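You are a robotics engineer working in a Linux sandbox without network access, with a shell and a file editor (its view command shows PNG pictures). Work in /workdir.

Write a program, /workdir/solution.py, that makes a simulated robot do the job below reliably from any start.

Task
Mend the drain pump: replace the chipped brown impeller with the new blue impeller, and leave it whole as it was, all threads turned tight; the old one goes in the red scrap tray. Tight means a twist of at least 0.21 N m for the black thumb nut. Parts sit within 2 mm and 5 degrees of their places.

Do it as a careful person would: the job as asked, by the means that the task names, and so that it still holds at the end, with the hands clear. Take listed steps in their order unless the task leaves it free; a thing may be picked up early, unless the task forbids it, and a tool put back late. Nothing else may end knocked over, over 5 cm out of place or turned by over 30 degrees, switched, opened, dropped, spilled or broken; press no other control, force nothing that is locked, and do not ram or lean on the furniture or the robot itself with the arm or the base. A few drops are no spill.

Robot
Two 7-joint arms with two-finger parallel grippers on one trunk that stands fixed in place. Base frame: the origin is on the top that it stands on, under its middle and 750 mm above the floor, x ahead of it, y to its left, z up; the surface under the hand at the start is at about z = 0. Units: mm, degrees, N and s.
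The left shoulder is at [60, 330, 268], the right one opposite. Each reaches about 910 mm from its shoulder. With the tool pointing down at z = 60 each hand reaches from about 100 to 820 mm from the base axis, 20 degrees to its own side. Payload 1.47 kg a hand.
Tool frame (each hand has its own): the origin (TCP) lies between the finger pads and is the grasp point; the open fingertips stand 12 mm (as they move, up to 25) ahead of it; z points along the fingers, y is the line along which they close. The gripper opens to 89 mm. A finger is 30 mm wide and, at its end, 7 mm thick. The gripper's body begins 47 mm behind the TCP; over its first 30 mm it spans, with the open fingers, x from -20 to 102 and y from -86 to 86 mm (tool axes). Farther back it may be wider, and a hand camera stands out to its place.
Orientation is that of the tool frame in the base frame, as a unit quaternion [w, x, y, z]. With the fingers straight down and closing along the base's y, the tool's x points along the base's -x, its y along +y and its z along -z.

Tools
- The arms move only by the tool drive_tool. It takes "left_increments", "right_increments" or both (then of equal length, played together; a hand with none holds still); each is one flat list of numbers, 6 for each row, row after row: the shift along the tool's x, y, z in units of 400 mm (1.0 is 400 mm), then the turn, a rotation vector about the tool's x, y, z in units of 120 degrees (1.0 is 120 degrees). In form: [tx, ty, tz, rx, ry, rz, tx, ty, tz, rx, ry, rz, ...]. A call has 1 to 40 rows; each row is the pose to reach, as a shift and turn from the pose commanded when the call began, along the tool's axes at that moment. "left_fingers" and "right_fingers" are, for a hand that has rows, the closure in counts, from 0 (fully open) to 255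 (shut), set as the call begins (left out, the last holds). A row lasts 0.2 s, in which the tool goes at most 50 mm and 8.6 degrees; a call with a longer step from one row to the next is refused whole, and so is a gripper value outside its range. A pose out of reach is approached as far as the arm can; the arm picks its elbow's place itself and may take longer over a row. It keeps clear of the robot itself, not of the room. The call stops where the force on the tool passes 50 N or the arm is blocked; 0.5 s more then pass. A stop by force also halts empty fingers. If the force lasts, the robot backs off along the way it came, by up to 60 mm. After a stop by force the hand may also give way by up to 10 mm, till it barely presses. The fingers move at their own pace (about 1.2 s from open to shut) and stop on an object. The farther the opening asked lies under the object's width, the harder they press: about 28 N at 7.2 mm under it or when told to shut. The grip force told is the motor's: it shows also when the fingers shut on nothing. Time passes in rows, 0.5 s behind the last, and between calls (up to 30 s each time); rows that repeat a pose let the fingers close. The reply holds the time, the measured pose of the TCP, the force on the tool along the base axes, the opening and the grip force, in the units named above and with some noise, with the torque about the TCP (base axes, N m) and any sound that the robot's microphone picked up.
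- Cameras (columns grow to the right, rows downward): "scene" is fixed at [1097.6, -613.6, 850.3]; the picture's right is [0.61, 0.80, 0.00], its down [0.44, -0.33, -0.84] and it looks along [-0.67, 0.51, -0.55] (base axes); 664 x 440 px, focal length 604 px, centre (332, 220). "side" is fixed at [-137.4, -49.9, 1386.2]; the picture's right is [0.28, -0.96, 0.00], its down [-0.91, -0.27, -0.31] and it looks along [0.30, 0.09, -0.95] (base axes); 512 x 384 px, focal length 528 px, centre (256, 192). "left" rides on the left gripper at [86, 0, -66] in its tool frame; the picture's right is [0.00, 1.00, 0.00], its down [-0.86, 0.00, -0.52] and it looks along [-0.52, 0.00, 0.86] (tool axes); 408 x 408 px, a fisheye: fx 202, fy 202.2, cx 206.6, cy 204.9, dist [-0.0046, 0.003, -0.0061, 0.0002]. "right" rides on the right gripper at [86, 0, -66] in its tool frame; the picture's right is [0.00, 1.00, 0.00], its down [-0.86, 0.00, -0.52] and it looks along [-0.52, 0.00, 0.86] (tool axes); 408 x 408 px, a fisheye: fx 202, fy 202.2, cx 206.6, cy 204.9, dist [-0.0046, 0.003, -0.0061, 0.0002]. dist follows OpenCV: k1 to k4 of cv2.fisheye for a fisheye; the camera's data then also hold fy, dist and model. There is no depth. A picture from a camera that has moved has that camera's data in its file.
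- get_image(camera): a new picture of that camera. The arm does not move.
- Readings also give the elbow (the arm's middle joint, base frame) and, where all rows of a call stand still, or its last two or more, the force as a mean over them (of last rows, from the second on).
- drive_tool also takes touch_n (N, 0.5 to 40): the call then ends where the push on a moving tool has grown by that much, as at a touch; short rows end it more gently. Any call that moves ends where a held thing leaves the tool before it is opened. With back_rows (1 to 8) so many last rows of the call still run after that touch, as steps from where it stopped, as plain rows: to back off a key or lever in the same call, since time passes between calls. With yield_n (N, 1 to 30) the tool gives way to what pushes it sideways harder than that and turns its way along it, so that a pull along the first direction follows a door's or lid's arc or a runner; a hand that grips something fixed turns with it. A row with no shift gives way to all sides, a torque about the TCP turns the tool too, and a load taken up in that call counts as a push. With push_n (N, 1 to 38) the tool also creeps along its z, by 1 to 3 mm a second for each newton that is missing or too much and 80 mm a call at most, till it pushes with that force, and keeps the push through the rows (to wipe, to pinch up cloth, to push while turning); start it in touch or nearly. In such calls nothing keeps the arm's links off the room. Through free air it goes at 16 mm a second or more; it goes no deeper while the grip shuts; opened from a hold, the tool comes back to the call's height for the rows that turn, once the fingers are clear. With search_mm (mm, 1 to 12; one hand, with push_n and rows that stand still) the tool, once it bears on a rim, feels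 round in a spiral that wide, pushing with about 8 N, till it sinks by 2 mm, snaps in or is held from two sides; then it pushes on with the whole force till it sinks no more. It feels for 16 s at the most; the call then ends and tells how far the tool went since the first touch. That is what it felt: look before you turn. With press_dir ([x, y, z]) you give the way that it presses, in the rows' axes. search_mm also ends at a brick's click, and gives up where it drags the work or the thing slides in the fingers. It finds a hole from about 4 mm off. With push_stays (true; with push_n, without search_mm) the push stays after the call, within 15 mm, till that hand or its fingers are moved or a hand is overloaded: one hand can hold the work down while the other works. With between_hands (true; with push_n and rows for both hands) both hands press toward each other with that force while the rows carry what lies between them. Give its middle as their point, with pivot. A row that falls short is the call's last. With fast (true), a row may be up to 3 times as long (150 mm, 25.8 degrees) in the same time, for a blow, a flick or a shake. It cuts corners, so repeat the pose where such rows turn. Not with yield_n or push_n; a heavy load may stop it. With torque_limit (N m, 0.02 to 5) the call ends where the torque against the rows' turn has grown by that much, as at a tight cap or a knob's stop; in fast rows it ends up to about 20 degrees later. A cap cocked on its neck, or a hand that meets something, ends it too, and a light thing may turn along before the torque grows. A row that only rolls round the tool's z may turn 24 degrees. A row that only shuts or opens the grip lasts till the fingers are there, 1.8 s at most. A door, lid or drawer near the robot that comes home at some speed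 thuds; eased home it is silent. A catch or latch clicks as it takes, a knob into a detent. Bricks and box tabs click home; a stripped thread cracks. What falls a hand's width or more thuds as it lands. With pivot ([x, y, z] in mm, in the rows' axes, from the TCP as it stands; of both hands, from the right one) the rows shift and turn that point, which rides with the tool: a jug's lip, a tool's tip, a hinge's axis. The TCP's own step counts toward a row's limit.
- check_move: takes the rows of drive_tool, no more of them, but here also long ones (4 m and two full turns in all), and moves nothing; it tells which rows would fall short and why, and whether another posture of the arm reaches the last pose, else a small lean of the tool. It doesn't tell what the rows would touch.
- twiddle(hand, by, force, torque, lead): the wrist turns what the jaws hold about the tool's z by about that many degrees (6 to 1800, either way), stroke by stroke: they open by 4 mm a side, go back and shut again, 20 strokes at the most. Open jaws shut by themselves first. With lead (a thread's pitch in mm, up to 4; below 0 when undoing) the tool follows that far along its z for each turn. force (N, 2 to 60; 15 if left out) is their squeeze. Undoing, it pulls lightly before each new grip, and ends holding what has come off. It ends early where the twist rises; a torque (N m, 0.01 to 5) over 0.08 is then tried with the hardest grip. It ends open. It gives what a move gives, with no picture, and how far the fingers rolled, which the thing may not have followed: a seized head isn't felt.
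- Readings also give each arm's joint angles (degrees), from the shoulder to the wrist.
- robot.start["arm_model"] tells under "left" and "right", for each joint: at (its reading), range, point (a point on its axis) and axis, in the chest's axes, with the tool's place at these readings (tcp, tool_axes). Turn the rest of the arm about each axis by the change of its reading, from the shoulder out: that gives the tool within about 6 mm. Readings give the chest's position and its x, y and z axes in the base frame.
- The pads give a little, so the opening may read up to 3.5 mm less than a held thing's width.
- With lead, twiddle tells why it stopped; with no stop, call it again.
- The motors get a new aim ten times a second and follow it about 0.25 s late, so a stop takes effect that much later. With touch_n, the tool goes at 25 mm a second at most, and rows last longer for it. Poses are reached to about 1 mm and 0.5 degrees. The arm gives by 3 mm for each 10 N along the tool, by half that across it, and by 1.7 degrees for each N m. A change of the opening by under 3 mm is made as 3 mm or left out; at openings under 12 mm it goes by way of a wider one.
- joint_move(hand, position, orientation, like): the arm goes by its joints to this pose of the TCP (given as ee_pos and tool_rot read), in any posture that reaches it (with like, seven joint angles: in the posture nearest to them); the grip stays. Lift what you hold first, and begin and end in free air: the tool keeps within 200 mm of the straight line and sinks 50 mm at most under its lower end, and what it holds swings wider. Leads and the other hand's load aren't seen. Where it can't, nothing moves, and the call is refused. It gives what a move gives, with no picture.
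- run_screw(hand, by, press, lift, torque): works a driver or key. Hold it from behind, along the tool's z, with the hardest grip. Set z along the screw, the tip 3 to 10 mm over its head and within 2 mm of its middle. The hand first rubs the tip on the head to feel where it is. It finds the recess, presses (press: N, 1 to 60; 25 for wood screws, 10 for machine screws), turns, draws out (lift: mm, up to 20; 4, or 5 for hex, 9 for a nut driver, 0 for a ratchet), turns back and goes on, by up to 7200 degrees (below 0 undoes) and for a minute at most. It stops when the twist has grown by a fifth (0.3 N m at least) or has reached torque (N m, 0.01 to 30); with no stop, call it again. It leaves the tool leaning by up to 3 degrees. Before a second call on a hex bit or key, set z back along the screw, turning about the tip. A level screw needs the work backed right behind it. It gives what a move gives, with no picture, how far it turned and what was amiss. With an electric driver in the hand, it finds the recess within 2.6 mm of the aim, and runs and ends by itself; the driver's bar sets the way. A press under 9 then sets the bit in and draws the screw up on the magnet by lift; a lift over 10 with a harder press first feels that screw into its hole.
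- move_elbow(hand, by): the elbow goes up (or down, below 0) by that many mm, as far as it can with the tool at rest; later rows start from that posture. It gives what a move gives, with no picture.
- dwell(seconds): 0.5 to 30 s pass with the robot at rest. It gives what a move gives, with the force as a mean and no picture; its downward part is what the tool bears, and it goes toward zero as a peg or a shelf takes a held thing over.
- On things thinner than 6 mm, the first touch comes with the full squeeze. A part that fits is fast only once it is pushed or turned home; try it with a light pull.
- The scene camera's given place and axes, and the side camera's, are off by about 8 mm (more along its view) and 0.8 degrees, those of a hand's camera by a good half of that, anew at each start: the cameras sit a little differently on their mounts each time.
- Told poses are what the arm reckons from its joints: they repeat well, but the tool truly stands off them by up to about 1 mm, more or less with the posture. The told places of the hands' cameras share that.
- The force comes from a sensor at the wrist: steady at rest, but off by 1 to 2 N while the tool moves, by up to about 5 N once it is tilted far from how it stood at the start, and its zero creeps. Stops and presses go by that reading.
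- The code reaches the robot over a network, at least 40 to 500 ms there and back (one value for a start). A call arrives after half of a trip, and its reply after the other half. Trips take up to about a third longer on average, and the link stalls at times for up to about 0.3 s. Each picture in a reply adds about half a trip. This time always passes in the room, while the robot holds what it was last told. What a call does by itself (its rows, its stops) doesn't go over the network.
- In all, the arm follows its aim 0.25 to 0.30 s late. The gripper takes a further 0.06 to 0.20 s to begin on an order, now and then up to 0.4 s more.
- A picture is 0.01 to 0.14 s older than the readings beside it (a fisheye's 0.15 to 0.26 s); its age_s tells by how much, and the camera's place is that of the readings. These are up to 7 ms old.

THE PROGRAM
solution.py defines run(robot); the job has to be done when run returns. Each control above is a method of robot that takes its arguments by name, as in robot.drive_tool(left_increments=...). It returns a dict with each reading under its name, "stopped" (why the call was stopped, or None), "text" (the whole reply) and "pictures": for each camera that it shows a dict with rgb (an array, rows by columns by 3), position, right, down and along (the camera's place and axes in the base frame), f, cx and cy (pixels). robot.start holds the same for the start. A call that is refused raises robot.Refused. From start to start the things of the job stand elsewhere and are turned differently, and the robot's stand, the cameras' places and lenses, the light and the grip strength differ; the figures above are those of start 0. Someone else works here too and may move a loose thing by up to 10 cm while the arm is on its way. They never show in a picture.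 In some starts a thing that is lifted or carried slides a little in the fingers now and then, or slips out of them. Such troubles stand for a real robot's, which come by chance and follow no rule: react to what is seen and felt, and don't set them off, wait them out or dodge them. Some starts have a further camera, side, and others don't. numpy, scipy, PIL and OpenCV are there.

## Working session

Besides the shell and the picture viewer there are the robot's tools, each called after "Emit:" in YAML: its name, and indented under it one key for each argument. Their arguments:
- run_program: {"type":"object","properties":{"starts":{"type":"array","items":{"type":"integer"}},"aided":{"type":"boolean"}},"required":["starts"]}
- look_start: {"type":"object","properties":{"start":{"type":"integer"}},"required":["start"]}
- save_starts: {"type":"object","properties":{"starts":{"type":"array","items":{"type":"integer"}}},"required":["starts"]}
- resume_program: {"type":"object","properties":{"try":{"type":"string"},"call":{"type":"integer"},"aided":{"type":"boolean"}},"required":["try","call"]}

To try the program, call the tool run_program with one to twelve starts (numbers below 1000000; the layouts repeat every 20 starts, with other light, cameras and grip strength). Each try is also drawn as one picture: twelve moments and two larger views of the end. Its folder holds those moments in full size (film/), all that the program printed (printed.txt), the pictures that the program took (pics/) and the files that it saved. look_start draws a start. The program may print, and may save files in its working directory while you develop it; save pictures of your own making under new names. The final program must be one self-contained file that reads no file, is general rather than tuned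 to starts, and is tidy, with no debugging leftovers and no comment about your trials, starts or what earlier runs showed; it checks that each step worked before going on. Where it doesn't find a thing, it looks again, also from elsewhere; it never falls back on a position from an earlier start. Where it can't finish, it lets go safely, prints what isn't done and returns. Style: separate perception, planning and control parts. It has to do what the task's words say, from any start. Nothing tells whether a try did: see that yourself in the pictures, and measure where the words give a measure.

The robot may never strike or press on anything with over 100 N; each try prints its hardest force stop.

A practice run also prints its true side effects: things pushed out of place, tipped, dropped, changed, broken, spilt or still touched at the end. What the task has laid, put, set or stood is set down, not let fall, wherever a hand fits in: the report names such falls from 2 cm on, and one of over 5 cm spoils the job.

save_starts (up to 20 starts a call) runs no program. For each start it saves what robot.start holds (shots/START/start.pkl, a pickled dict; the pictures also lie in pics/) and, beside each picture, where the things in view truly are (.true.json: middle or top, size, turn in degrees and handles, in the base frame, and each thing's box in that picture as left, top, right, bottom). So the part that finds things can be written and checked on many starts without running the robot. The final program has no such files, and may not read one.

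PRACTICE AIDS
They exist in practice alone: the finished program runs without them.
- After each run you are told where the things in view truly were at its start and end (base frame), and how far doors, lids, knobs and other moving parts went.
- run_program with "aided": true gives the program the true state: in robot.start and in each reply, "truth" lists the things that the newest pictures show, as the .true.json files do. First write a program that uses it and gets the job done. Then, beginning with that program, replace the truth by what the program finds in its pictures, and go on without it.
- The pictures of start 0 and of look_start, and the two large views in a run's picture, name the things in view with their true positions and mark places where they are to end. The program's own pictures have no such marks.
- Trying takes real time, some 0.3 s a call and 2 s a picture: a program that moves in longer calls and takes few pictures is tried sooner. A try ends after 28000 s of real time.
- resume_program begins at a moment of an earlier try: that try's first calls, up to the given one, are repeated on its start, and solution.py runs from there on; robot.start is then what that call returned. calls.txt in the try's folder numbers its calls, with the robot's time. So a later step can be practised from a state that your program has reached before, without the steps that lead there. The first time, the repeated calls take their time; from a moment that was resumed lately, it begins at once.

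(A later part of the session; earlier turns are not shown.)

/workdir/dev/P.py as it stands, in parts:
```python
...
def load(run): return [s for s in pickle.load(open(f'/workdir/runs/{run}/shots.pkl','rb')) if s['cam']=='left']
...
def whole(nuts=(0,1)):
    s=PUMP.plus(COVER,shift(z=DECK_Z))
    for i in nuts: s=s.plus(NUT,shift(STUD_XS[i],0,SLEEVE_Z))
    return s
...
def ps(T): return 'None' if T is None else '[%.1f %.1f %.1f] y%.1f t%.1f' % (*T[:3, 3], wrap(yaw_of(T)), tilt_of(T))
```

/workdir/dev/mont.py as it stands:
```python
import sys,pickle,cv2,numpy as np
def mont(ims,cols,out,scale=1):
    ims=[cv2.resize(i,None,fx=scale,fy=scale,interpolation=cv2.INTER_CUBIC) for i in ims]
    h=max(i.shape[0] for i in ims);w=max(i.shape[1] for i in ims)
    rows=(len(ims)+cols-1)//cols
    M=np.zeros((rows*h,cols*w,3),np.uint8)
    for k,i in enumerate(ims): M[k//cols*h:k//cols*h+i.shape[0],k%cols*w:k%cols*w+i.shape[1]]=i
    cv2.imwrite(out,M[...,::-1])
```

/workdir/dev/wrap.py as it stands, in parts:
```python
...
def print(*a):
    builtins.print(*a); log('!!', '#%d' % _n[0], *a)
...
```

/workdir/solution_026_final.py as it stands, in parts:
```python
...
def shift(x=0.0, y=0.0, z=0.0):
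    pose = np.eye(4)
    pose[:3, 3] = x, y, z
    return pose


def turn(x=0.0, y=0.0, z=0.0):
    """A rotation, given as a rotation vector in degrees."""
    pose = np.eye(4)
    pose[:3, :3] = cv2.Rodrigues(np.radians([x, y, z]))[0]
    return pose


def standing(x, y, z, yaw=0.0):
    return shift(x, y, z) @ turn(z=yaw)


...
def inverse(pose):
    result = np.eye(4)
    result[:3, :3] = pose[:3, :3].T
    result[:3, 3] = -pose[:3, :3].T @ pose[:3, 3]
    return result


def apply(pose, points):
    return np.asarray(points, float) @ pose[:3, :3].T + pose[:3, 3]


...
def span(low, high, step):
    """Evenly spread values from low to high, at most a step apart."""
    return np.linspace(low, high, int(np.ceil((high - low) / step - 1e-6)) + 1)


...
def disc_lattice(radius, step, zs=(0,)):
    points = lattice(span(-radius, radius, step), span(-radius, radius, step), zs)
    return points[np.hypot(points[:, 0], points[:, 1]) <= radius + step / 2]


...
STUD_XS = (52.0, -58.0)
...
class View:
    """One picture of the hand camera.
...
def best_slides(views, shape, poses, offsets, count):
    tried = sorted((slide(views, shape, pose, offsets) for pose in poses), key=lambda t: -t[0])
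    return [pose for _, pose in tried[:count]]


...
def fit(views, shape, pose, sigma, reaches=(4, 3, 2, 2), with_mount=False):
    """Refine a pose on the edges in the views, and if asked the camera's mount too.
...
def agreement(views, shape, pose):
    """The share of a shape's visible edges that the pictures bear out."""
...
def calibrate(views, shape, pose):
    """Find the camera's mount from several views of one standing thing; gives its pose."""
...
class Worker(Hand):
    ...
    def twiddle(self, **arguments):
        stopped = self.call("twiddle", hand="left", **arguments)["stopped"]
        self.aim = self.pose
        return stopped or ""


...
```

View /workdir/v/m174.png

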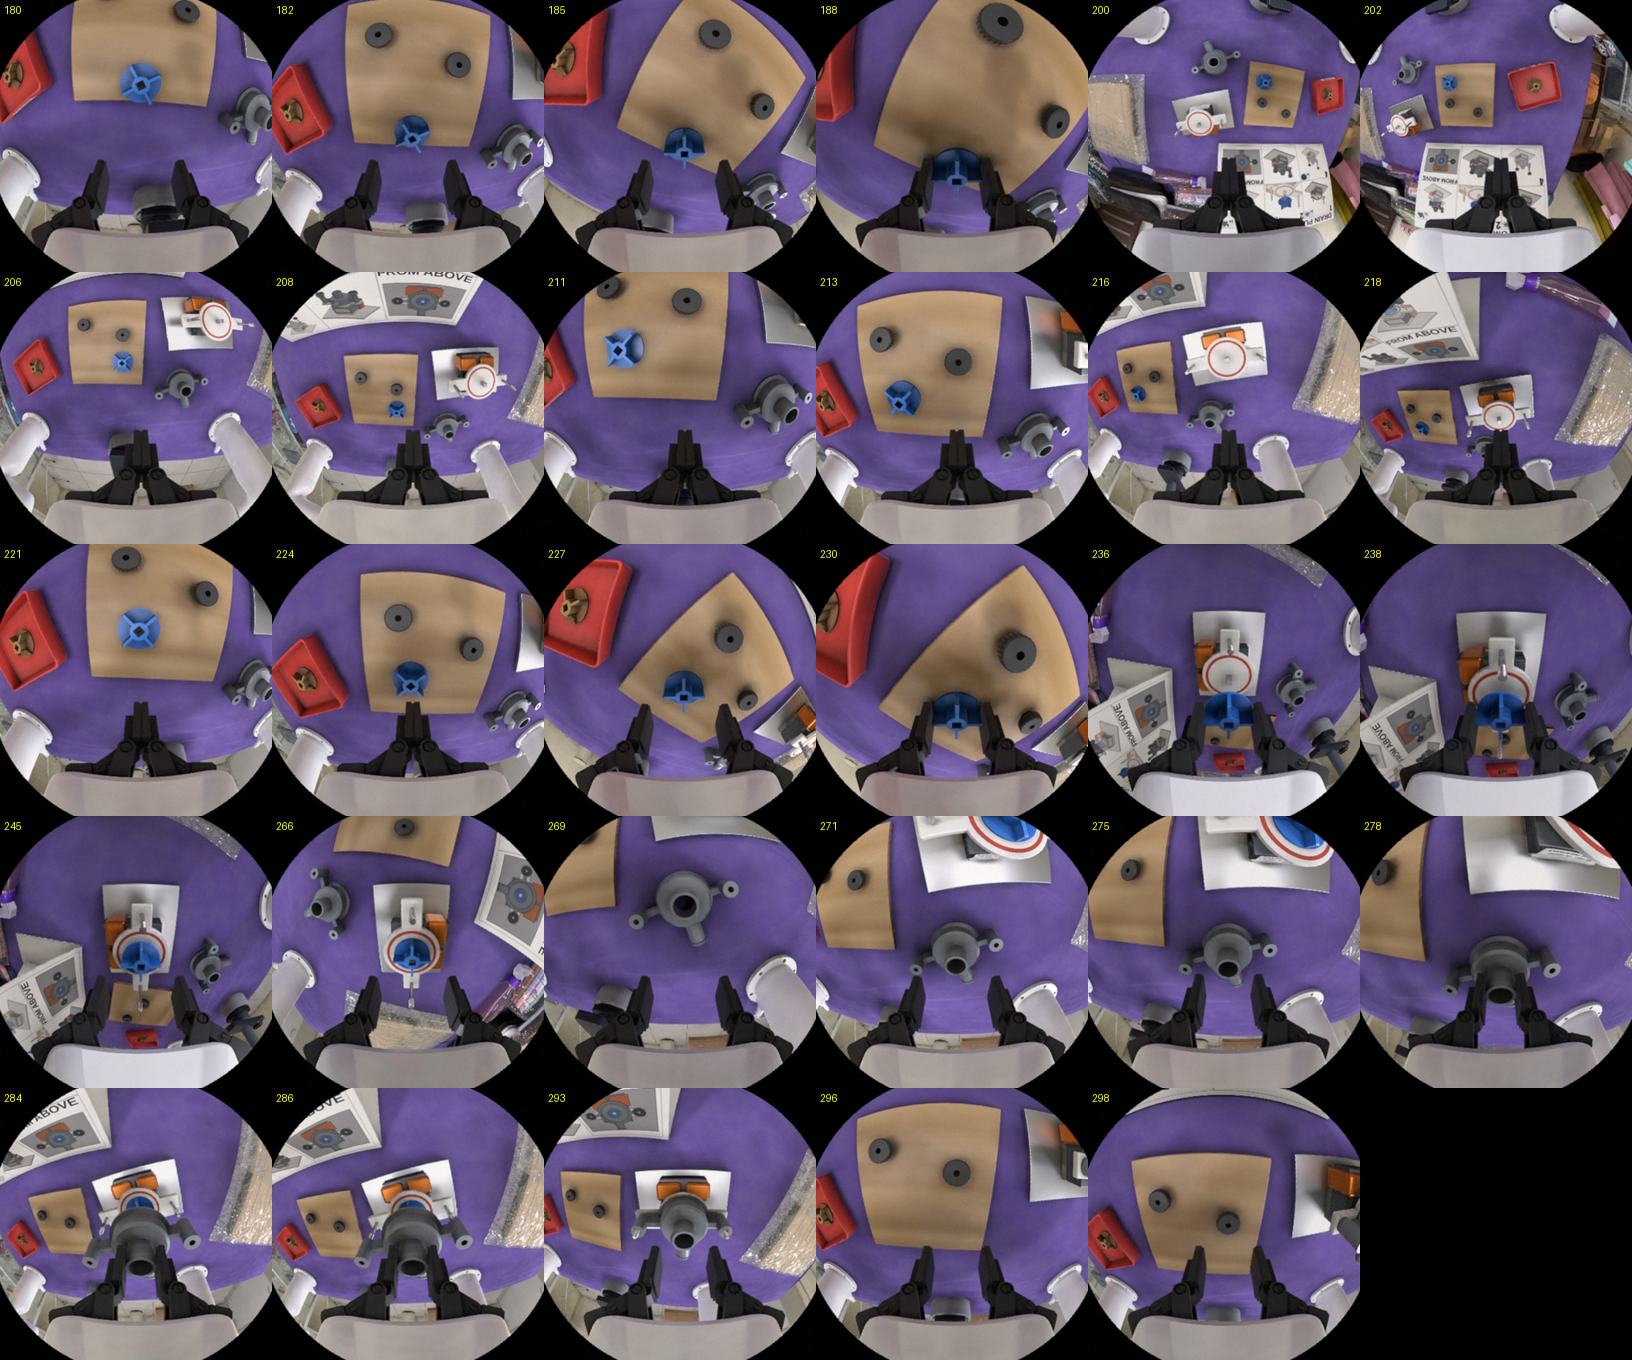

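View /workdir/v/m177.png

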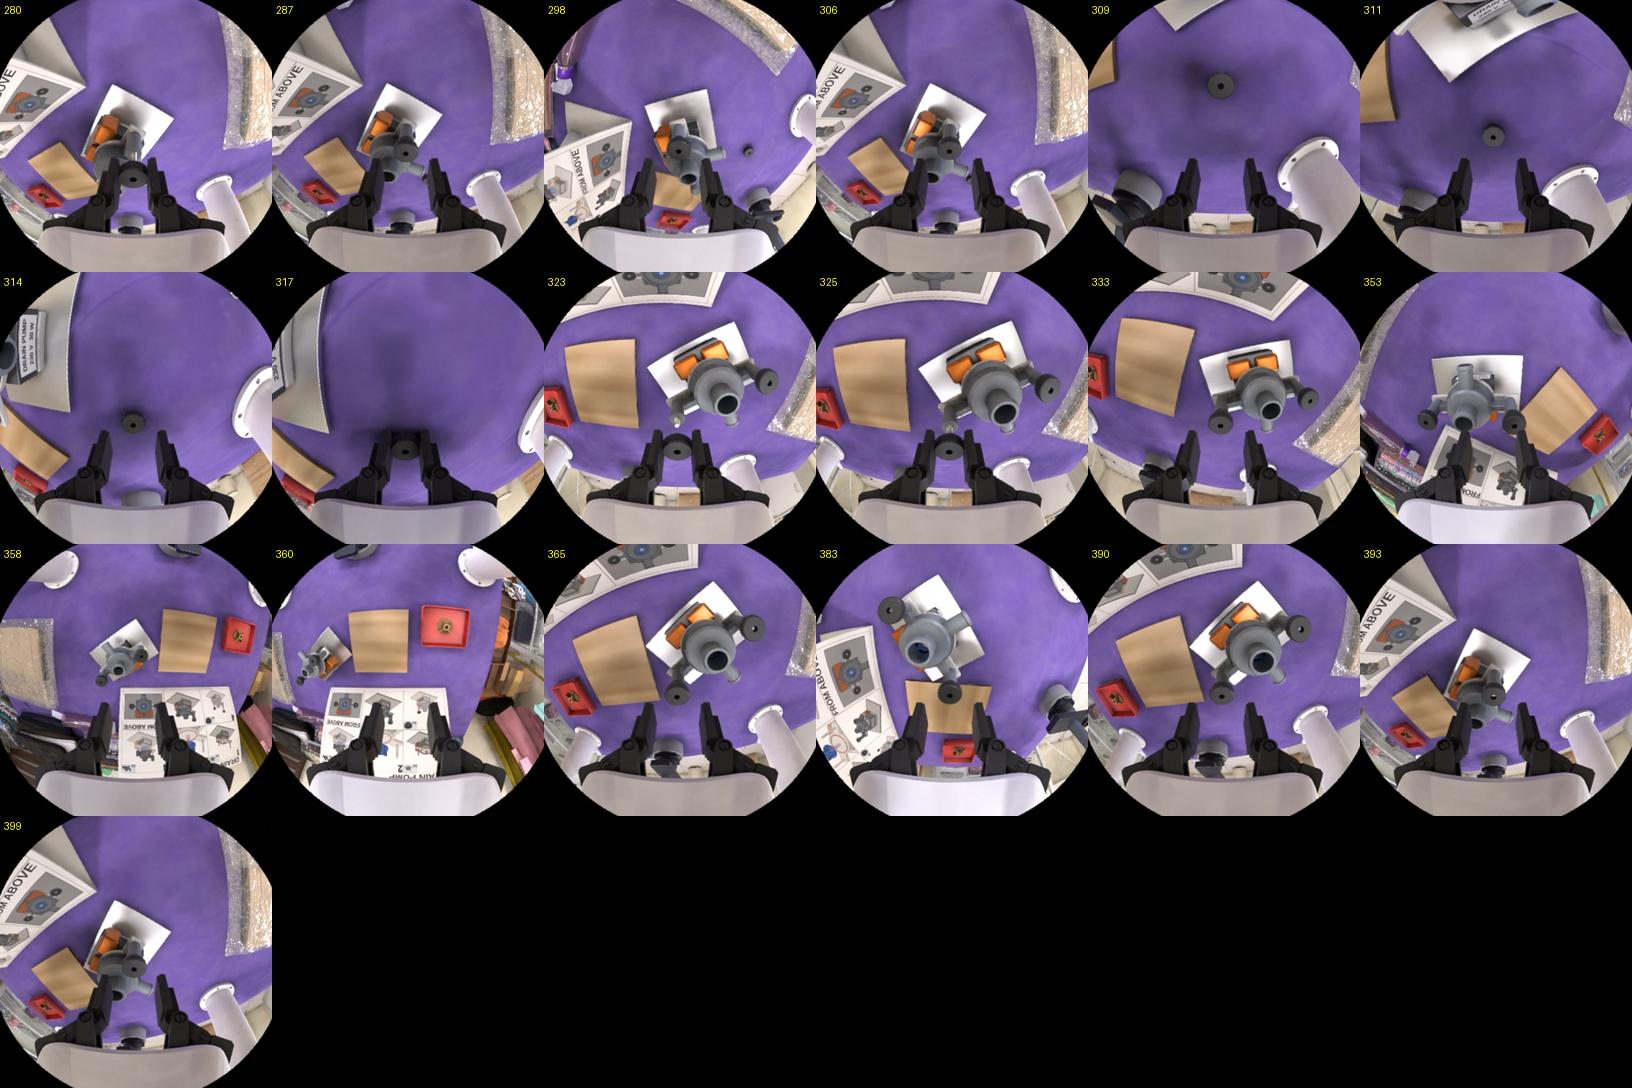

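```bash
cd /workdir; cat dev/P.py; sed -n 1,140p src/c_fit.py; cat runs/027_start177/pics/333_left.json; cat dev/wrap.py
```

```text
import sys,glob,pickle,os,time,json
exec(compile(''.join(open(f).read() for f in sorted(glob.glob('/workdir/src/[a-h]_*.py'))),'src','exec'))
from mont import mont
np.set_printoptions(precision=2,suppress=True,linewidth=200)
def load(run): return [s for s in pickle.load(open(f'/workdir/runs/{run}/shots.pkl','rb')) if s['cam']=='left']
def toolpose(r,h='left'):
    T=shift(*r[h+'_ee_pos']); T[:3,:3]=Rotation.from_quat(np.roll(r[h+'_tool_rot'],-1)).as_matrix(); return T
def mkview(s,mount):
    v=View(s['pic'],toolpose(s['read']),s['read']['left_opening'],mount); v.rgb=np.ascontiguousarray(s['pic']['rgb']); return v
def th(s,name): return [t for t in (s['truth'] or []) if name in t['name'] and 'centre' in t]
def overlay(view,shape,pose,k=4,half=None,col=(0,255,0)):
    im=cv2.resize(view.rgb,None,fx=k,fy=k,interpolation=cv2.INTER_CUBIC)
    _,px,n=view.model_edges(shape,pose)
    for p in px: cv2.circle(im,tuple(np.rint((p+0.5)*k-0.5).astype(int).tolist()),1,col,-1)
    if half:
        c=((px.min(0)+px.max(0))/2) if len(px) else np.array([204,204]); c=np.clip(c,half,408-half).astype(int)
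        im=im[(c[1]-half)*k:(c[1]+half)*k,(c[0]-half)*k:(c[0]+half)*k]
    return im
def whole(nuts=(0,1)):
    s=PUMP.plus(COVER,shift(z=DECK_Z))
    for i in nuts: s=s.plus(NUT,shift(STUD_XS[i],0,SLEEVE_Z))
    return s
MOUNTS={'0':[-0.9,-2.77,-3.61,-0.07,0.35,0.39],'4':[4.83,2.66,3.73,0.02,0.27,0.06],'8':[1.27,3.08,3.24,0.34,-0.12,-0.12],'14':[-0.13,0.33,-3.45,-0.2,0.1,-0.22],'22':[2.74,4.39,-5.11,0.05,0.07,0.06],'25':[-0.6,6.61,3.82,-0.41,0.29,0.16]}
def starttruth(k):
    T={}
    for f in glob.glob(f'/workdir/shots/{k}/pics/*.true.json'):
        d=json.load(open(f)); d=d if isinstance(d,list) else d.get('things',d)
        for t in d: T.setdefault(t['name'],t)
    return T
def scene_of(run,n):
    st=pickle.load(open(f'/workdir/runs/{run}/state_{n}.pkl','rb')); sc=Scene()
    sc.pump,sc.board,sc.tray=st['pump'],st['board'],st['tray']
    sc.leaflet=st.get('leaflet')
    sc.open_table=np.unpackbits(st['open'])[:sc.open_table.size].reshape(GRID_SHAPE).astype(bool)
    for p,(m,l,po,tr) in zip(sc.parts,st['parts']): p.mounted,p.lift,p.pose,p.trace=m,l,po,tr
    return sc,st['mount']
def ps(T): return 'None' if T is None else '[%.1f %.1f %.1f] y%.1f t%.1f' % (*T[:3, 3], wrap(yaw_of(T)), tilt_of(T))
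# =============================================================================
# Perception: pictures, and fitting models to their edges
# =============================================================================

PICTURE_RADIUS = 216
GRIPPER_BODY_ROW = 308
EDGE_CONTRAST = 2.5
MOUNT_SIGMA = np.array([5.0, 5.0, 6.0, 0.7, 0.7, 0.7])

# Pictures are balanced so that the table top has TABLE_RGB. A colour is then a
# hue, its tolerance, a range of saturation and a range of brightness.
TABLE_RGB = np.float32([0.33, 0.26, 0.45])
COLOURS = {
    "table": (262, 24, (0.24, 0.65), (0.10, 1.00)),
    "wood": (30, 9, (0.25, 0.52), (0.20, 1.50)),
    "red": (3, 9, (0.42, 1.00), (0.12, 1.50)),
    "metal": (0, 180, (0.00, 0.26), (0.02, 2.50)),
    "blue": (218, 13, (0.35, 1.00), (0.07, 1.20)),
    "brown": (29, 10, (0.46, 0.90), (0.07, 0.60)),
    "grey": (0, 180, (0.00, 0.20), (0.04, 0.68)),
    "black": (0, 180, (0.00, 0.20), (0.02, 0.47)),
}


def colour_mask(hsv, colour):
    hue, tolerance, saturation, brightness = COLOURS[colour]
    return ((np.abs(wrap(hsv[..., 0] - hue)) <= tolerance)
            & (hsv[..., 1] >= saturation[0]) & (hsv[..., 1] <= saturation[1])
            & (hsv[..., 2] >= brightness[0]) & (hsv[..., 2] <= brightness[1]))


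class View:
    """One picture of the hand camera.

    `mount` corrects the told camera by a shift and a turn in its own axes; all
    views share the one array.
    """

    def __init__(self, picture, tool, opening, mount):
        self.tool, self.mount = tool, mount
        self.told = shift(*picture["position"])
        self.told[:3, :3] = Rotation.from_matrix(np.column_stack(
            [picture["right"], picture["down"], picture["along"]])).as_matrix()
        self.focal = np.array([picture["f"], picture.get("fy", picture["f"])])
        self.centre = np.array([picture["cx"], picture["cy"]])
        self.distortion = np.r_[np.asarray(picture["dist"], float)[::-1], 1]
        self.smooth = cv2.GaussianBlur(np.array(picture["rgb"], np.float32), (0, 0), 0.6)
        self.blockers = Shape().plus(fingers_shape(round(opening)), tool)

    def from_tool(self):
        """This view with the tool's frame in place of the base frame."""
        view = copy.copy(self)
        view.tool, view.told = np.eye(4), inverse(self.tool) @ self.told
        view.blockers = Shape().plus(self.blockers, inverse(self.tool))
        return view

    def behind(self, shape, pose):
        """This view, knowing that a further shape stands in it."""
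        view = copy.copy(self)
        view.blockers = self.blockers.plus(shape, pose)
        return view

    def camera(self, mount=None):
        mount = self.mount if mount is None else mount
        return self.told @ shift(*mount[:3]) @ turn(*mount[3:])

    @property
    def eye(self):
        return self.camera()[:3, 3]

    def project(self, points, mount=None):
        local = apply(inverse(self.camera(mount)), points)
        radius = np.maximum(np.hypot(local[..., 0], local[..., 1]), 1e-9)
        angle = np.arctan2(radius, local[..., 2])
        bent = angle * np.polyval(self.distortion, np.minimum(angle, 1.5) ** 2)
        return self.centre + local[..., :2] * (bent / radius)[..., None] * self.focal

    def at_height(self, pixels, z):
        """The points at height z that pixels show."""
        offset = (np.asarray(pixels) - self.centre) / self.focal
        angle = bent = np.maximum(np.linalg.norm(offset, axis=-1, keepdims=True), 1e-9)
        for _ in range(4):
            angle = bent / np.polyval(self.distortion, angle ** 2)
        rays = np.concatenate([np.sin(angle) * offset / bent, np.cos(angle)], axis=-1)
        rays = rays @ self.camera()[:3, :3].T
        return self.eye + rays * ((z - self.eye[2]) / np.minimum(rays[..., 2], -0.05))[..., None]

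    def shows(self, points):
        """Which points lie in the picture and not behind the hand or another blocker."""
        pixels = self.project(points)
        shown = ((np.linalg.norm(pixels - self.centre, axis=1) < PICTURE_RADIUS)
                 & (pixels > 4).all(axis=1) & (pixels[:, 0] < self.smooth.shape[1] - 5)
                 & (pixels[:, 1] < GRIPPER_BODY_ROW))
        shown[shown] = ~self.blockers.hides(self.eye, points[shown])
        return shown

    def sample(self, image, points):
        """An image's values where it shows the points; NaN where it doesn't."""
        shown = self.shows(points)
        columns, rows = np.rint(self.project(points[shown])).astype(int).T
        values = np.full(len(points), np.nan)
        values[shown] = image[rows, columns]
        return values

    @cached_property
    def hsv(self):
        table = colour_mask(cv2.cvtColor(self.smooth / 255, cv2.COLOR_RGB2HSV), "table")
        gain = TABLE_RGB / np.median(self.smooth[table], axis=0) if table.sum() > 500 else 1 / 255
        return cv2.cvtColor(self.smooth * np.float32(gain), cv2.COLOR_RGB2HSV)

    def mask(self, colour):
        return colour_mask(self.hsv, colour)

    def patch_sizes(self, colour):
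        """For each pixel, the angle out to the rim of its patch of that colour."""
        mask = ndimage.binary_closing(self.mask(colour), iterations=2)
        holes, _ = ndimage.label(~mask)
        mask |= (np.bincount(holes.ravel()) < 900)[holes]
        mask[GRIPPER_BODY_ROW:] = False
        return cv2.distanceTransform(mask.astype(np.uint8), cv2.DIST_L2, 5) / self.focal[0]

    def model_edges(self, shape, pose):
        """A shape's visible edge points, with their pixels and their normals there."""
        points, tangents = shape.visible_edges(apply(inverse(pose), self.eye))
        placed = apply(pose, points)
        pixels = self.project(placed)
        along = self.project(apply(pose, points + 0.2 * tangents)) - pixels
        distance = np.linalg.norm(placed - self.eye, axis=1)
        end_on = np.linalg.norm(along, axis=1) < 0.2 * 0.3 * self.focal[0] / distance
        keep = self.shows(placed) & ~end_on
        return points[keep], pixels[keep], unit(along[keep, ::-1] * [1, -1])

    def nearest_edges(self, pixels, normals, reach):
        """Offsets along the normals to the picture's edges, and how clear these are."""
        steps = np.arange(-reach - 1, reach + 1.01, 0.5)
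        grid = pixels[:, None] + steps[None, :, None] * normals[:, None]
        sideways = normals[:, None, ::-1] * [1, -1]
        profile = sum(cv2.remap(self.smooth, (grid + side * sideways).astype(np.float32), None,
                                cv2.INTER_LINEAR) for side in (-0.8, 0, 0.8)) / 3
        slope = np.linalg.norm(profile[:, 2:] - profile[:, :-2], axis=2)
{"position": [398.4, -90.4, 244.5], "right": [0.3286, -0.9445, 0.0017], "down": [-0.8102, -0.281, 0.5145], "along": [-0.4855, -0.1705, -0.8575], "f": 202.0, "cx": 206.6, "cy": 204.9, "fy": 202.2, "dist": [-0.0046, 0.003, -0.0061, 0.0002], "model": "fisheye", "age_s": 0.194}

# ---------------- dev wrapper ----------------
import time, pickle, builtins, traceback, functools
_log = open('log.txt', 'w'); _t0 = time.time(); _shots = []; _n = [0]; _job = []
def log(*a): builtins.print(*a, file=_log, flush=True)
def print(*a):
    builtins.print(*a); log('!!', '#%d' % _n[0], *a)
def _p(T):
    if T is None: return 'None'
    return '[%.1f %.1f %.1f] y%.1f t%.1f' % (*T[:3, 3], wrap(yaw_of(T)), tilt_of(T))
class Spy:
    def __init__(s, robot): s.r = robot; s.start = robot.start; s.Refused = robot.Refused; s.last = dict(robot.start)
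    def __getattr__(s, name):
        def call(**k):
            if _n[0] > MAXCALLS or time.time() - _t0 > MAXWALL: raise RuntimeError('watchdog')
            h = k.get('hand') or ('right' if 'right_increments' in k else 'left')
            rows = len(k.get(h + '_increments', [])) // 6
            opts = ' '.join('%s=%s' % (a, np.round(np.array(v, float), 2).tolist()) for a, v in k.items() if not a.endswith('increments') and a not in ('hand', 'camera', 'orientation'))
            _n[0] += 1
            try: r = getattr(s.r, name)(**k)
            except s.Refused as e:
                log('#%d' % _n[0], name, h, opts, 'REFUSED', e); raise
            s.last.update(r); l = s.last
            text = ' | '.join(x for x in r['text'].split('\n') if not x.startswith(('head', 'left', 'right', 'chest', 't:')))
            if name == 'check_move':
                log('#%d check %s %d %s' % (_n[0], h[0], rows, r['text'].replace('\n', ' | ')[:230])); return r
            if name == 'get_image':
                _shots.append(dict(tag='#%d' % _n[0], cam='left', pic=r['pictures']['left'], truth=r.get('truth'), read={a: v for a, v in l.items() if a not in ('pictures', 'truth', 'arm_model')}))
                log('#%d pic%d' % (_n[0], len(_shots) - 1), '; '.join('%s %s %d %d' % (t['name'].replace('black thumb ', '').replace('pump ', '').replace(' impeller', '').replace('chipped ', '').replace('new ', ''), ','.join('%d' % x for x in t['centre']), t['yaw'], t['tilt']) for t in r.get('truth') or [] if 'centre' in t and any(w in t['name'] for w in ('nut', 'impeller', 'cover', 'motor'))))
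                return r
            T = shift(*l[h + '_ee_pos']); T[:3, :3] = Rotation.from_quat(np.roll(l[h + '_tool_rot'], -1)).as_matrix()
            log('#%d t%.0f w%d %s %s%d %s ->' % (_n[0], l['t'], time.time() - _t0, name[:5], h[0].upper(), rows, opts), _p(T), 'F', l[h + '_contact_force'], 'Tz', l[h + '_torque'][2], 'op', l[h + '_opening'], 'J %d %d %d' % tuple(l[h + '_joint angles'][j] for j in (0, 2, 6)), ('RF %s' % l['right_contact_force']) if h == 'left' and _job and _job[0].holder.at_pump else '', text.replace('the force on the tool changed by as much as was asked', 'TOUCH').replace("; the commanded pose now lies on the row's line, as far along as the tool got", '').replace('stopped in ', '').replace(' (%s hand)' % h, '')[:200])
            return r
        return call
def _spy(name, fmt):
    f = globals()[name]
    @functools.wraps(f)
    def g(*a, **k):
        t = time.process_time(); r = f(*a, **k); log('  *', name, fmt(r, *a, **k), '%.1fs' % (time.process_time() - t)); return r
    globals()[name] = g
def _ag(views, shape, T): return '' if T is None else 'ag ' + ' '.join('%.2f' % agreement([v], shape, T) for v in views)
_spy('find_pump', lambda r, v, s, y: _p(r) + _ag(v, s, r))
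_spy('calibrate', lambda r, v, s, p: _p(r) + _ag(v, s, r) + ' mount %s' % v[0].mount.round(2).tolist())
_spy('follow_pump', lambda r, v, s, p: _p(r) + _ag([v], s, r))
_spy('find_rectangle', lambda r, v, s, c, l, sl=0: c + _p(r) + _ag(v, s, r))
_spy('find_leaflet', lambda r, v: _p(r) + _ag(v, LEAFLET, r))
_spy('find_part', lambda r, v, sc, p, n, rad: p.kind.name + _p(r) + _ag(v, p.kind.shape, r))
_spy('follow_part', lambda r, v, sc, p: p.kind.name + _p(r) + _ag(v, p.kind.shape, r))
_spy('sight_part', lambda r, v, sc, p, n, rad: p.kind.name + str(np.round(r).astype(int).tolist()))
_spy('find_on_pegs', lambda r, v, sc, p, P: '%s %s' % (p.kind.name, r if r is None else '%.1f' % r + _ag([v.behind(sc.pump_shape(p), P)], p.kind.shape, P @ shift(z=r) @ p.seat)))
_spy('find_in_hand', lambda r, v, k, g, m: '%s slid=%s %s -> %s %s world %s' % (k.name, m, _p(g), _p(r), _ag([v.from_tool()], k.shape, r), _p(None if r is None else v.tool @ r)))
_persevere = Job.persevere
def _pers(self, name, *a):
    log('==', name, '#%d' % _n[0], 'w%d' % (time.time() - _t0))
    sc = self.scene
    pickle.dump(dict(mount=self.hand.mount, pump=sc.pump, board=sc.board, tray=sc.tray, leaflet=sc.leaflet, open=np.packbits(sc.open_table), parts=[(p.mounted, p.lift, p.pose, p.trace) for p in sc.parts]), open('state_%d.pkl' % _n[0], 'wb'))
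    return _persevere(self, name, *a)
Job.persevere = _pers
MAXCALLS, MAXWALL = 1300, 5400
def main(job): job.run()
def run(robot):
    try:
        job = Job(Spy(robot)); _job.append(job); main(job)
    except Exception:
        log(traceback.format_exc()); builtins.print(traceback.format_exc()[-600:])
    finally:
        pickle.dump(_shots, open('shots.pkl', 'wb'))
```

```bash
cd /workdir; grep -h -i "twiddle" runs/02[45]_*/log.txt | cut -c1-330 | sed -E 's/[0-9]+(\.[0-9]+)?/N/g' | sort | uniq -c | sort -rn | head -20; grep -i twiddle runs/025_start157/log.txt | cut -c1-420
```

```text
(no output)
```

```bash
cd /workdir; grep -h " twidd " runs/02[45]_*/log.txt | grep "by=1800" | cut -c1-420 | head -14; echo; grep -h " twidd " runs/02[0245]_*/log.txt | sed -E 's/.*J -?[0-9]+ -?[0-9]+ -?[0-9]+//; s/-?[0-9]+(\.[0-9]+)?/N/g' | sort | uniq -c | sort -rn | head; cat > dev/t36.py <<'E'
from P import *
from PIL import Image
d='/workdir/runs/027_start177/pics/'
def view(n,mount):
    j=json.load(open(d+'%03d_left.json'%n)); j['rgb']=np.array(Image.open(d+'%03d_left.png'%n).convert('RGB'))
    cam=shift(*j['position']); cam[:3,:3]=np.column_stack([j['right'],j['down'],j['along']])
    cit=shift(86,0,-66); cit[:3,:3]=np.column_stack([[0,1,0],[-.857,0,-.515],[-.515,0,.857]])
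    return View(j,cam@inverse(cit),45,mount)
mount=np.zeros(6)
V=[view(n,mount) for n in (18,21,25,28)]
P0=calibrate(V,whole(),standing(349,-165,0,-56)); print(ps(P0),mount,[round(agreement([v],whole(),P0),2) for v in V])
for n,nuts in ((45,(0,1)),(259,()),(278,()),(287,()),(298,()),(306,()),(323,()),(325,()),(333,()),(353,()),(358,()),(365,()),(383,()),(390,()),(393,()),(399,())):
    v=view(n,mount); s=whole(nuts)
    G=[P0@turn(z=y) for y in span(-30,30,3)]
    R=[fit([v],s,g,(3,3,0,0,0,2),(3,2,2)) for g in best_slides([v],s,G,disc_lattice(36,1.5),4)]
    p=max(R,key=lambda p:agreement([v],s,p))
    print(n,ps(p),round(agreement([v],s,p),2),'tool',ps(v.tool),'studs',apply(p,[[STUD_XS[0],0,0],[STUD_XS[1],0,0]])[:,:2].round(1).tolist())
E
cd dev; OMP_NUM_THREADS=1 timeout 500 python3 t36.py
```

```text
#275 t854 w1461 twidd L0 by=1800.0 force=20.0 lead=1.0 torque=0.32 -> [211.7 -173.1 135.7] y-88.1 t179.2 F [-0.5, 0.1, 0.2] Tz -0.01 op 38.8 J 16 65 -170  fingers rolled: 1180.0 | strokes: 7
#287 t945 w1667 twidd L0 by=1800.0 force=20.0 lead=1.0 torque=0.32 -> [210.9 -173.7 132.9] y1.3 t179.2 F [-0.2, 0.3, 0.0] Tz 0.0 op 42.0 J 29 48 -89  fingers rolled: 984.0 | strokes: 9 | stopped: the twist at the wrist rose to the torque asked for
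#328 t1054 w1890 twidd L0 by=1800.0 force=20.0 lead=1.0 torque=0.32 -> [292.8 -98.6 137.6] y-78.3 t179.5 F [-0.3, -0.1, 0.3] Tz 0.0 op 42.0 J -4 70 -175  fingers rolled: 1170.0 | strokes: 7
#344 t1145 w2087 twidd L0 by=1800.0 force=20.0 lead=1.0 torque=0.32 -> [292.6 -99.0 133.1] y21.0 t179.2 F [-0.5, 0.1, 0.4] Tz -0.01 op 40.8 J 17 46 -86  fingers rolled: 1009.0 | strokes: 9 | stopped: the twist at the wrist rose to the torque asked for
#354 t1171 w2126 twidd L0 by=1800.0 force=20.0 lead=1.0 torque=0.32 -> [212.2 -172.6 133.3] y177.3 t180.0 F [-0.4, 0.3, 0.3] Tz 0.0 op 40.8 J 41 34 80  fingers rolled: 10.0 | strokes: 2 | stopped: the twist at the wrist rose to the torque asked for
#286 t964 w1613 twidd L0 by=1800.0 force=20.0 lead=1.0 torque=0.32 -> [244.2 -279.8 137.6] y-69.1 t179.2 F [0.8, 0.0, 0.0] Tz 0.01 op 41.6 J 42 46 -157  fingers rolled: 1120.0 | strokes: 7
#296 t1052 w1819 twidd L0 by=1800.0 force=20.0 lead=1.0 torque=0.32 -> [244.7 -279.9 133.6] y-17.9 t179.2 F [1.1, 0.3, -0.4] Tz -0.01 op 40.8 J 46 38 -108  fingers rolled: 1041.0 | strokes: 8 | stopped: the twist at the wrist rose to the torque asked for
#331 t1172 w2028 twidd L0 by=1800.0 force=20.0 lead=1.0 torque=0.32 -> [187.6 -184.6 137.3] y-84.9 t179.2 F [0.7, 0.8, -0.4] Tz 0.01 op 41.1 J 21 61 -166  fingers rolled: 1150.0 | strokes: 7
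#346 t1260 w2208 twidd L0 by=1800.0 force=20.0 lead=1.0 torque=0.32 -> [188.2 -184.9 133.7] y1.4 t179.4 F [1.5, 0.2, -0.4] Tz 0.0 op 40.8 J 33 47 -86  fingers rolled: 1043.0 | strokes: 8 | stopped: the twist at the wrist rose to the torque asked for
#356 t1288 w2246 twidd L0 by=1800.0 force=20.0 lead=1.0 torque=0.32 -> [244.4 -279.5 133.4] y149.0 t179.8 F [1.2, 0.2, 0.0] Tz 0.0 op 40.8 J 55 24 51  fingers rolled: 1.0 | strokes: 2 | stopped: the twist at the wrist rose to the torque asked for
#286 t954 w1639 twidd L0 by=1800.0 force=20.0 lead=1.0 torque=0.32 -> [378.3 -207.6 139.1] y-65.2 t179.6 F [0.5, 0.0, 0.2] Tz -0.02 op 41.3 J 25 49 -166  fingers rolled: 1120.0 | strokes: 7
#296 t1047 w1853 twidd L0 by=1800.0 force=20.0 lead=1.0 torque=0.32 -> [378.0 -207.5 135.4] y14.3 t179.7 F [0.4, 0.3, -0.1] Tz -0.01 op 41.3 J 34 34 -92  fingers rolled: 1019.0 | strokes: 9 | stopped: the twist at the wrist rose to the torque asked for
#329 t1164 w2064 twidd L0 by=1800.0 force=20.0 lead=1.0 torque=0.32 -> [316.0 -116.2 136.6] y-70.7 t179.2 F [0.3, 0.0, 0.1] Tz -0.01 op 41.3 J 10 54 -174  fingers rolled: 1170.0 | strokes: 7
#344 t1252 w2242 twidd L0 by=1800.0 force=20.0 lead=1.0 torque=0.32 -> [315.6 -116.7 133.5] y20.3 t179.6 F [0.4, 0.2, -0.1] Tz -0.02 op 42.0 J 20 42 -87  fingers rolled: 1007.0 | strokes: 8 | stopped: the twist at the wrist rose to the torque asked for

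    296   fingers rolled: N | strokes: N
    134   fingers rolled: N | strokes: N | stopped: the twist at the wrist rose to the torque asked for
     92   fingers rolled: N | strokes: N | stopped: it has come off its thread and is still held
[348.6 -165.9 0.0] y-55.6 t0.0 [ 4.03 -4.05 -3.53 -0.1   0.33  0.1 ] [np.float64(0.68), np.float64(0.79), np.float64(0.76), np.float64(0.78)]
45 [348.6 -166.2 0.0] y-55.5 t0.0 0.72 tool [377.4 -209.1 173.1] y154.3 t178.8 studs [[378.0, -209.0], [315.7, -118.4]]
259 [348.9 -166.2 0.0] y-55.5 t0.0 0.7 tool [348.8 -166.4 172.6] y-175.9 t178.9 studs [[378.4, -209.1], [316.1, -118.4]]
278 [349.1 -165.8 0.0] y-55.6 t0.0 0.52 tool [378.6 -208.5 167.2] y154.0 t178.5 studs [[378.4, -208.7], [316.3, -118.0]]
287 [349.3 -166.3 0.0] y-55.3 t0.0 0.54 tool [378.6 -209.2 178.5] y154.5 t178.9 studs [[378.9, -209.0], [316.2, -118.6]]
298 [348.9 -166.4 0.0] y-55.6 t0.0 0.57 tool [379.3 -209.2 179.8] y109.5 t179.0 studs [[378.3, -209.3], [316.1, -118.5]]
306 [349.2 -166.4 0.0] y-55.3 t0.0 0.54 tool [378.3 -209.7 176.2] y154.3 t178.9 studs [[378.8, -209.2], [316.2, -118.8]]
323 [349.3 -166.4 0.0] y-55.6 t0.0 0.7 tool [317.4 -118.3 167.9] y-175.5 t178.6 studs [[378.6, -209.3], [316.5, -118.5]]
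325 [349.6 -166.4 0.0] y-55.6 t0.0 0.69 tool [318.8 -118.0 153.4] y-175.5 t178.2 studs [[379.0, -209.3], [316.8, -118.6]]
333 [349.2 -166.1 0.0] y-55.6 t0.0 0.65 tool [317.3 -118.8 178.5] y-160.8 t179.0 studs [[378.6, -209.0], [316.4, -118.3]]
353 [338.8 -145.7 0.0] y-55.4 t0.0 0.61 tool [316.2 -118.5 179.1] y34.4 t178.9 studs [[368.3, -188.5], [305.9, -97.9]]
358 [338.7 -146.5 0.0] y-55.5 t0.0 0.61 tool [301.2 -110.9 311.3] y0.2 t178.9 studs [[368.1, -189.3], [305.8, -98.7]]
365 [338.4 -146.1 0.0] y-55.3 t0.0 0.66 tool [305.9 -98.7 179.2] y169.5 t179.1 studs [[368.1, -188.9], [305.4, -98.4]]
383 [338.5 -145.7 0.0] y-55.3 t0.0 0.63 tool [305.4 -98.6 178.7] y94.1 t179.3 studs [[368.1, -188.5], [305.5, -98.1]]
390 [338.7 -146.3 0.0] y-55.5 t0.0 0.66 tool [306.4 -98.2 175.0] y169.2 t179.1 studs [[368.1, -189.2], [305.9, -98.5]]
393 [338.5 -145.9 0.0] y-55.2 t0.0 0.57 tool [368.4 -189.2 173.8] y154.4 t178.8 studs [[368.2, -188.6], [305.4, -98.3]]
399 [338.6 -146.0 0.0] y-55.2 t0.0 0.55 tool [368.6 -188.7 173.8] y154.8 t179.0 studs [[368.3, -188.6], [305.5, -98.3]]
```

```bash
cd /workdir; cmp solution.py solution_026_final.py && cat > solution.py <<'E'
def show(tag, r):
    print('-----', tag); print(r['text'])
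    for t in r.get('truth') or []:
        if 'centre' in t and any(w in t['name'] for w in ('nut', 'motor')): print('  ', t['name'], t['centre'], t['yaw'], t['tilt'])
def run(robot):
    show('start', robot.start)
    show('twiddle', robot.twiddle(hand='left', by=1800, force=20, lead=1.0, torque=0.32))
    show('pic', robot.get_image(camera='left'))
E
```

```text
(no output)
```

Emit:
resume_program:
  try: "027_start177"
  call: 306
  aided: true

```text
start 177: the program ran to its end; ended at 1018 s after 2 calls; force stops 0; side effects: dp nut0 is still touched; picture: runs/028_start177/film.png
truly, at the start (base frame, mm): pump motor middle [349.0, -165.0, 59.0], turned -56.0 degrees; new blue impeller middle [208.0, 70.0, 16.0], turned 162.0 degrees; pump cover middle [336.0, -170.0, 98.0], turned -56.0 degrees; black thumb nut middle [316.0, -117.0, 114.0], turned -56.0 degrees; black thumb nut middle [378.0, -208.0, 114.0], turned -56.0 degrees; chipped brown impeller middle [349.0, -165.0, 82.0], turned -56.0 degrees; scrap top [257.0, 232.0, 4.0], turned -90.0 degrees; drain pump leaflet middle [560.0, 50.0, 133.0], turned -90.0 degrees; pump parts board middle [307.0, 47.0, 4.0], turned -91.0 degrees; red scrap tray middle [257.0, 232.0, 15.0], turned -90.0 degrees; perfume spray bottle middle [629.0, -307.0, 29.0], turned 173.0 degrees
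truly, at the end (base frame, mm): pump motor middle [349.0, -165.0, 59.0], turned -56.0 degrees; new blue impeller middle [349.0, -165.0, 82.0], turned 124.0 degrees; pump cover middle [336.0, -170.0, 98.0], turned -56.0 degrees; black thumb nut middle [316.0, -117.0, 120.0], turned 169.0 degrees; black thumb nut middle [378.0, -208.0, 114.0], turned -158.0 degrees; chipped brown impeller middle [257.0, 235.0, 14.0], turned -145.0 degrees; scrap top [257.0, 232.0, 4.0], turned -90.0 degrees; pump parts board middle [307.0, 47.0, 4.0], turned -91.0 degrees; drain pump leaflet middle [560.0, 50.0, 133.0], turned -90.0 degrees; bagged beige trousers middle [352.0, -573.0, 29.0], turned -103.0 degrees; open laundry bag middle [365.0, -577.0, 21.0]; red scrap tray middle [257.0, 232.0, 15.0], turned -90.0 degrees; perfume bottle trigger middle [662.0, -238.0, 29.0], turned to -0.0 degrees (shut 0.0, open 16.0); folded sarong middle [353.0, -574.0, 9.0], turned -103.0 degrees; perfume spray bottle middle [629.0, -307.0, 29.0], turned 173.0 degrees
truly, parts that move: perfume bottle trigger turns from 0 (shut) to 16 (open) degrees: -0 at the start, -0 to -0 on the way, -0 at the end
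----- start
t: 980.1
left_ee_pos: [316.7, -118.6, 139.6]
left_tool_rot: [-0.001, 0.986, 0.167, 0.001]
left_contact_force: [-0.8, -0.8, -0.7]
left_torque: [0.13, -0.1, 0.01]
left_opening: 43.3
left_finger_force: 0.0
left_joint angles: [51.2, 14.7, 9.7, 113.8, -3.3, 51.7, 81.8]
left_elbow: [131.0, 227.0, 538.1]
right_ee_pos: [325.9, -754.9, 346.9]
right_tool_rot: [-0.063, 0.869, -0.478, -0.114]
right_contact_force: [-0.6, 0.2, -0.2]
right_torque: [-0.03, -0.07, -0.01]
right_opening: 13.3
right_finger_force: 0.0
right_joint angles: [109.1, -20.6, -162.2, 69.7, -5.3, 105.4, 3.4]
right_elbow: [124.1, -466.9, 524.9]
left joints allow a turn about the tool's z of: [290.0, -100.0]
chest position: [-0.1, 0.0, 268.1]
chest axes: [[1.0, 0.0, 0.0], [0.0, 1.0, 0.0], [0.0, 0.0, 1.0]]
   pump motor [349.0, -165.0, 59.0] -56.0 0
   black thumb nut [316.0, -117.0, 120.0] 86.0 0
   black thumb nut [378.0, -208.0, 114.0] -158.0 0
----- twiddle
t: 1018.3
left_ee_pos: [316.4, -116.3, 139.1]
left_tool_rot: [-0.001, 0.775, 0.631, 0.003]
left_contact_force: [-0.6, -0.8, -0.5]
left_torque: [0.1, -0.06, 0.03]
left_opening: 28.1
left_finger_force: 27.5
left_joint angles: [-4.3, 81.8, 101.7, 107.9, -78.5, 98.7, -176.4]
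left_elbow: [351.9, 300.1, 320.0]
right_ee_pos: [325.9, -754.9, 346.9]
right_tool_rot: [-0.063, 0.869, -0.478, -0.114]
right_contact_force: [-0.8, 0.3, 0.2]
right_torque: [-0.04, -0.11, 0.0]
right_opening: 13.3
right_finger_force: 0.1
right_joint angles: [109.0, -20.6, -162.2, 69.7, -5.3, 105.4, 3.4]
right_elbow: [124.1, -466.9, 524.9]
chest position: [-0.1, 0.0, 268.1]
chest axes: [[1.0, 0.0, 0.0], [0.0, 1.0, 0.0], [0.0, 0.0, 1.0]]
fingers rolled: 278.0
strokes: 7
stopped: the arm has no room for the strokes
   pump motor [349.0, -165.0, 59.0] -56.0 0
   black thumb nut [316.0, -117.0, 120.0] 169.0 0
   black thumb nut [378.0, -208.0, 114.0] -158.0 0
----- pic
taken
   pump motor [349.0, -165.0, 59.0] -56.0 0
   black thumb nut [316.0, -117.0, 120.0] 169.0 0
   black thumb nut [378.0, -208.0, 114.0] -158.0 0
```

```bash
cd /workdir; cat > solution.py <<'E'
def show(tag, r):
    print('-----', tag, r['left_ee_pos'], 'F', r['left_contact_force'], 'op', r['left_opening'], r.get('stopped'))
    for t in r.get('truth') or []:
        if 'centre' in t and any(w in t['name'] for w in ('motor',)): print('  ', t['name'], t['centre'], t['yaw'], t['tilt'])
def run(robot):
    show('twiddle', robot.twiddle(hand='left', by=1800, force=20, lead=1.0, torque=0.32))
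    for i in range(5):
        show('up', robot.drive_tool(left_increments=[0, 0, -5 / 400, 0, 0, 0] * 4))
        show('pic', robot.get_image(camera='left'))
E
```

```text
(no output)
```

Emit:
resume_program:
  try: "027_start177"
  call: 306
  aided: true

```text
start 177: the program crashed; ended at 1020 s after 3 calls; force stops 0; side effects: dp nut0 is still touched; picture: runs/029_start177/film.png
truly, at the start (base frame, mm): pump motor middle [349.0, -165.0, 59.0], turned -56.0 degrees; new blue impeller middle [208.0, 70.0, 16.0], turned 162.0 degrees; pump cover middle [336.0, -170.0, 98.0], turned -56.0 degrees; black thumb nut middle [316.0, -117.0, 114.0], turned -56.0 degrees; black thumb nut middle [378.0, -208.0, 114.0], turned -56.0 degrees; chipped brown impeller middle [349.0, -165.0, 82.0], turned -56.0 degrees; scrap top [257.0, 232.0, 4.0], turned -90.0 degrees; drain pump leaflet middle [560.0, 50.0, 133.0], turned -90.0 degrees; pump parts board middle [307.0, 47.0, 4.0], turned -91.0 degrees; red scrap tray middle [257.0, 232.0, 15.0], turned -90.0 degrees; perfume spray bottle middle [629.0, -307.0, 29.0], turned 173.0 degrees
truly, at the end (base frame, mm): pump motor middle [349.0, -164.0, 59.0], turned -56.0 degrees; pump cover middle [336.0, -170.0, 98.0], turned -56.0 degrees; black thumb nut middle [317.0, -116.0, 120.0], turned 169.0 degrees; black thumb nut middle [378.0, -208.0, 115.0], turned -158.0 degrees; chipped brown impeller middle [257.0, 235.0, 14.0], turned -145.0 degrees; scrap top [257.0, 232.0, 4.0], turned -90.0 degrees; pump parts board middle [307.0, 47.0, 4.0], turned -91.0 degrees; drain pump leaflet middle [560.0, 50.0, 133.0], turned -90.0 degrees; bagged beige trousers middle [352.0, -573.0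, 29.0], turned -103.0 degrees; open laundry bag middle [365.0, -577.0, 21.0]; red scrap tray middle [257.0, 232.0, 15.0], turned -90.0 degrees; perfume bottle trigger middle [662.0, -238.0, 29.0], turned to -0.0 degrees (shut 0.0, open 16.0); folded sarong middle [353.0, -574.0, 9.0], turned -103.0 degrees; perfume spray bottle middle [629.0, -307.0, 29.0], turned 173.0 degrees
truly, parts that move: perfume bottle trigger turns from 0 (shut) to 16 (open) degrees: -0 at the start, -0 to -0 on the way, -0 at the end
----- twiddle [316.4, -116.3, 139.1] F [-0.6, -0.8, -0.5] op 28.1 the arm has no room for the strokes
   pump motor [349.0, -165.0, 59.0] -56.0 0
----- up [316.7, -115.9, 139.4] F [1.2, -0.7, -13.0] op 28.1 None
   pump motor [349.0, -164.0, 59.0] -56.0 0
Traceback (most recent call last):
  File "solution.py", line 9, in run
    show('pic', robot.get_image(camera='left'))
    ~~~~^^^^^^^^^^^^^^^^^^^^^^^^^^^^^^^^^^^^^^^
  File "solution.py", line 2, in show
    print('-----', tag, r['left_ee_pos'], 'F', r['left_contact_force'], 'op', r['left_opening'], r.get('stopped'))
                        ~^^^^^^^^^^^^^^^
KeyError: 'left_ee_pos'
```

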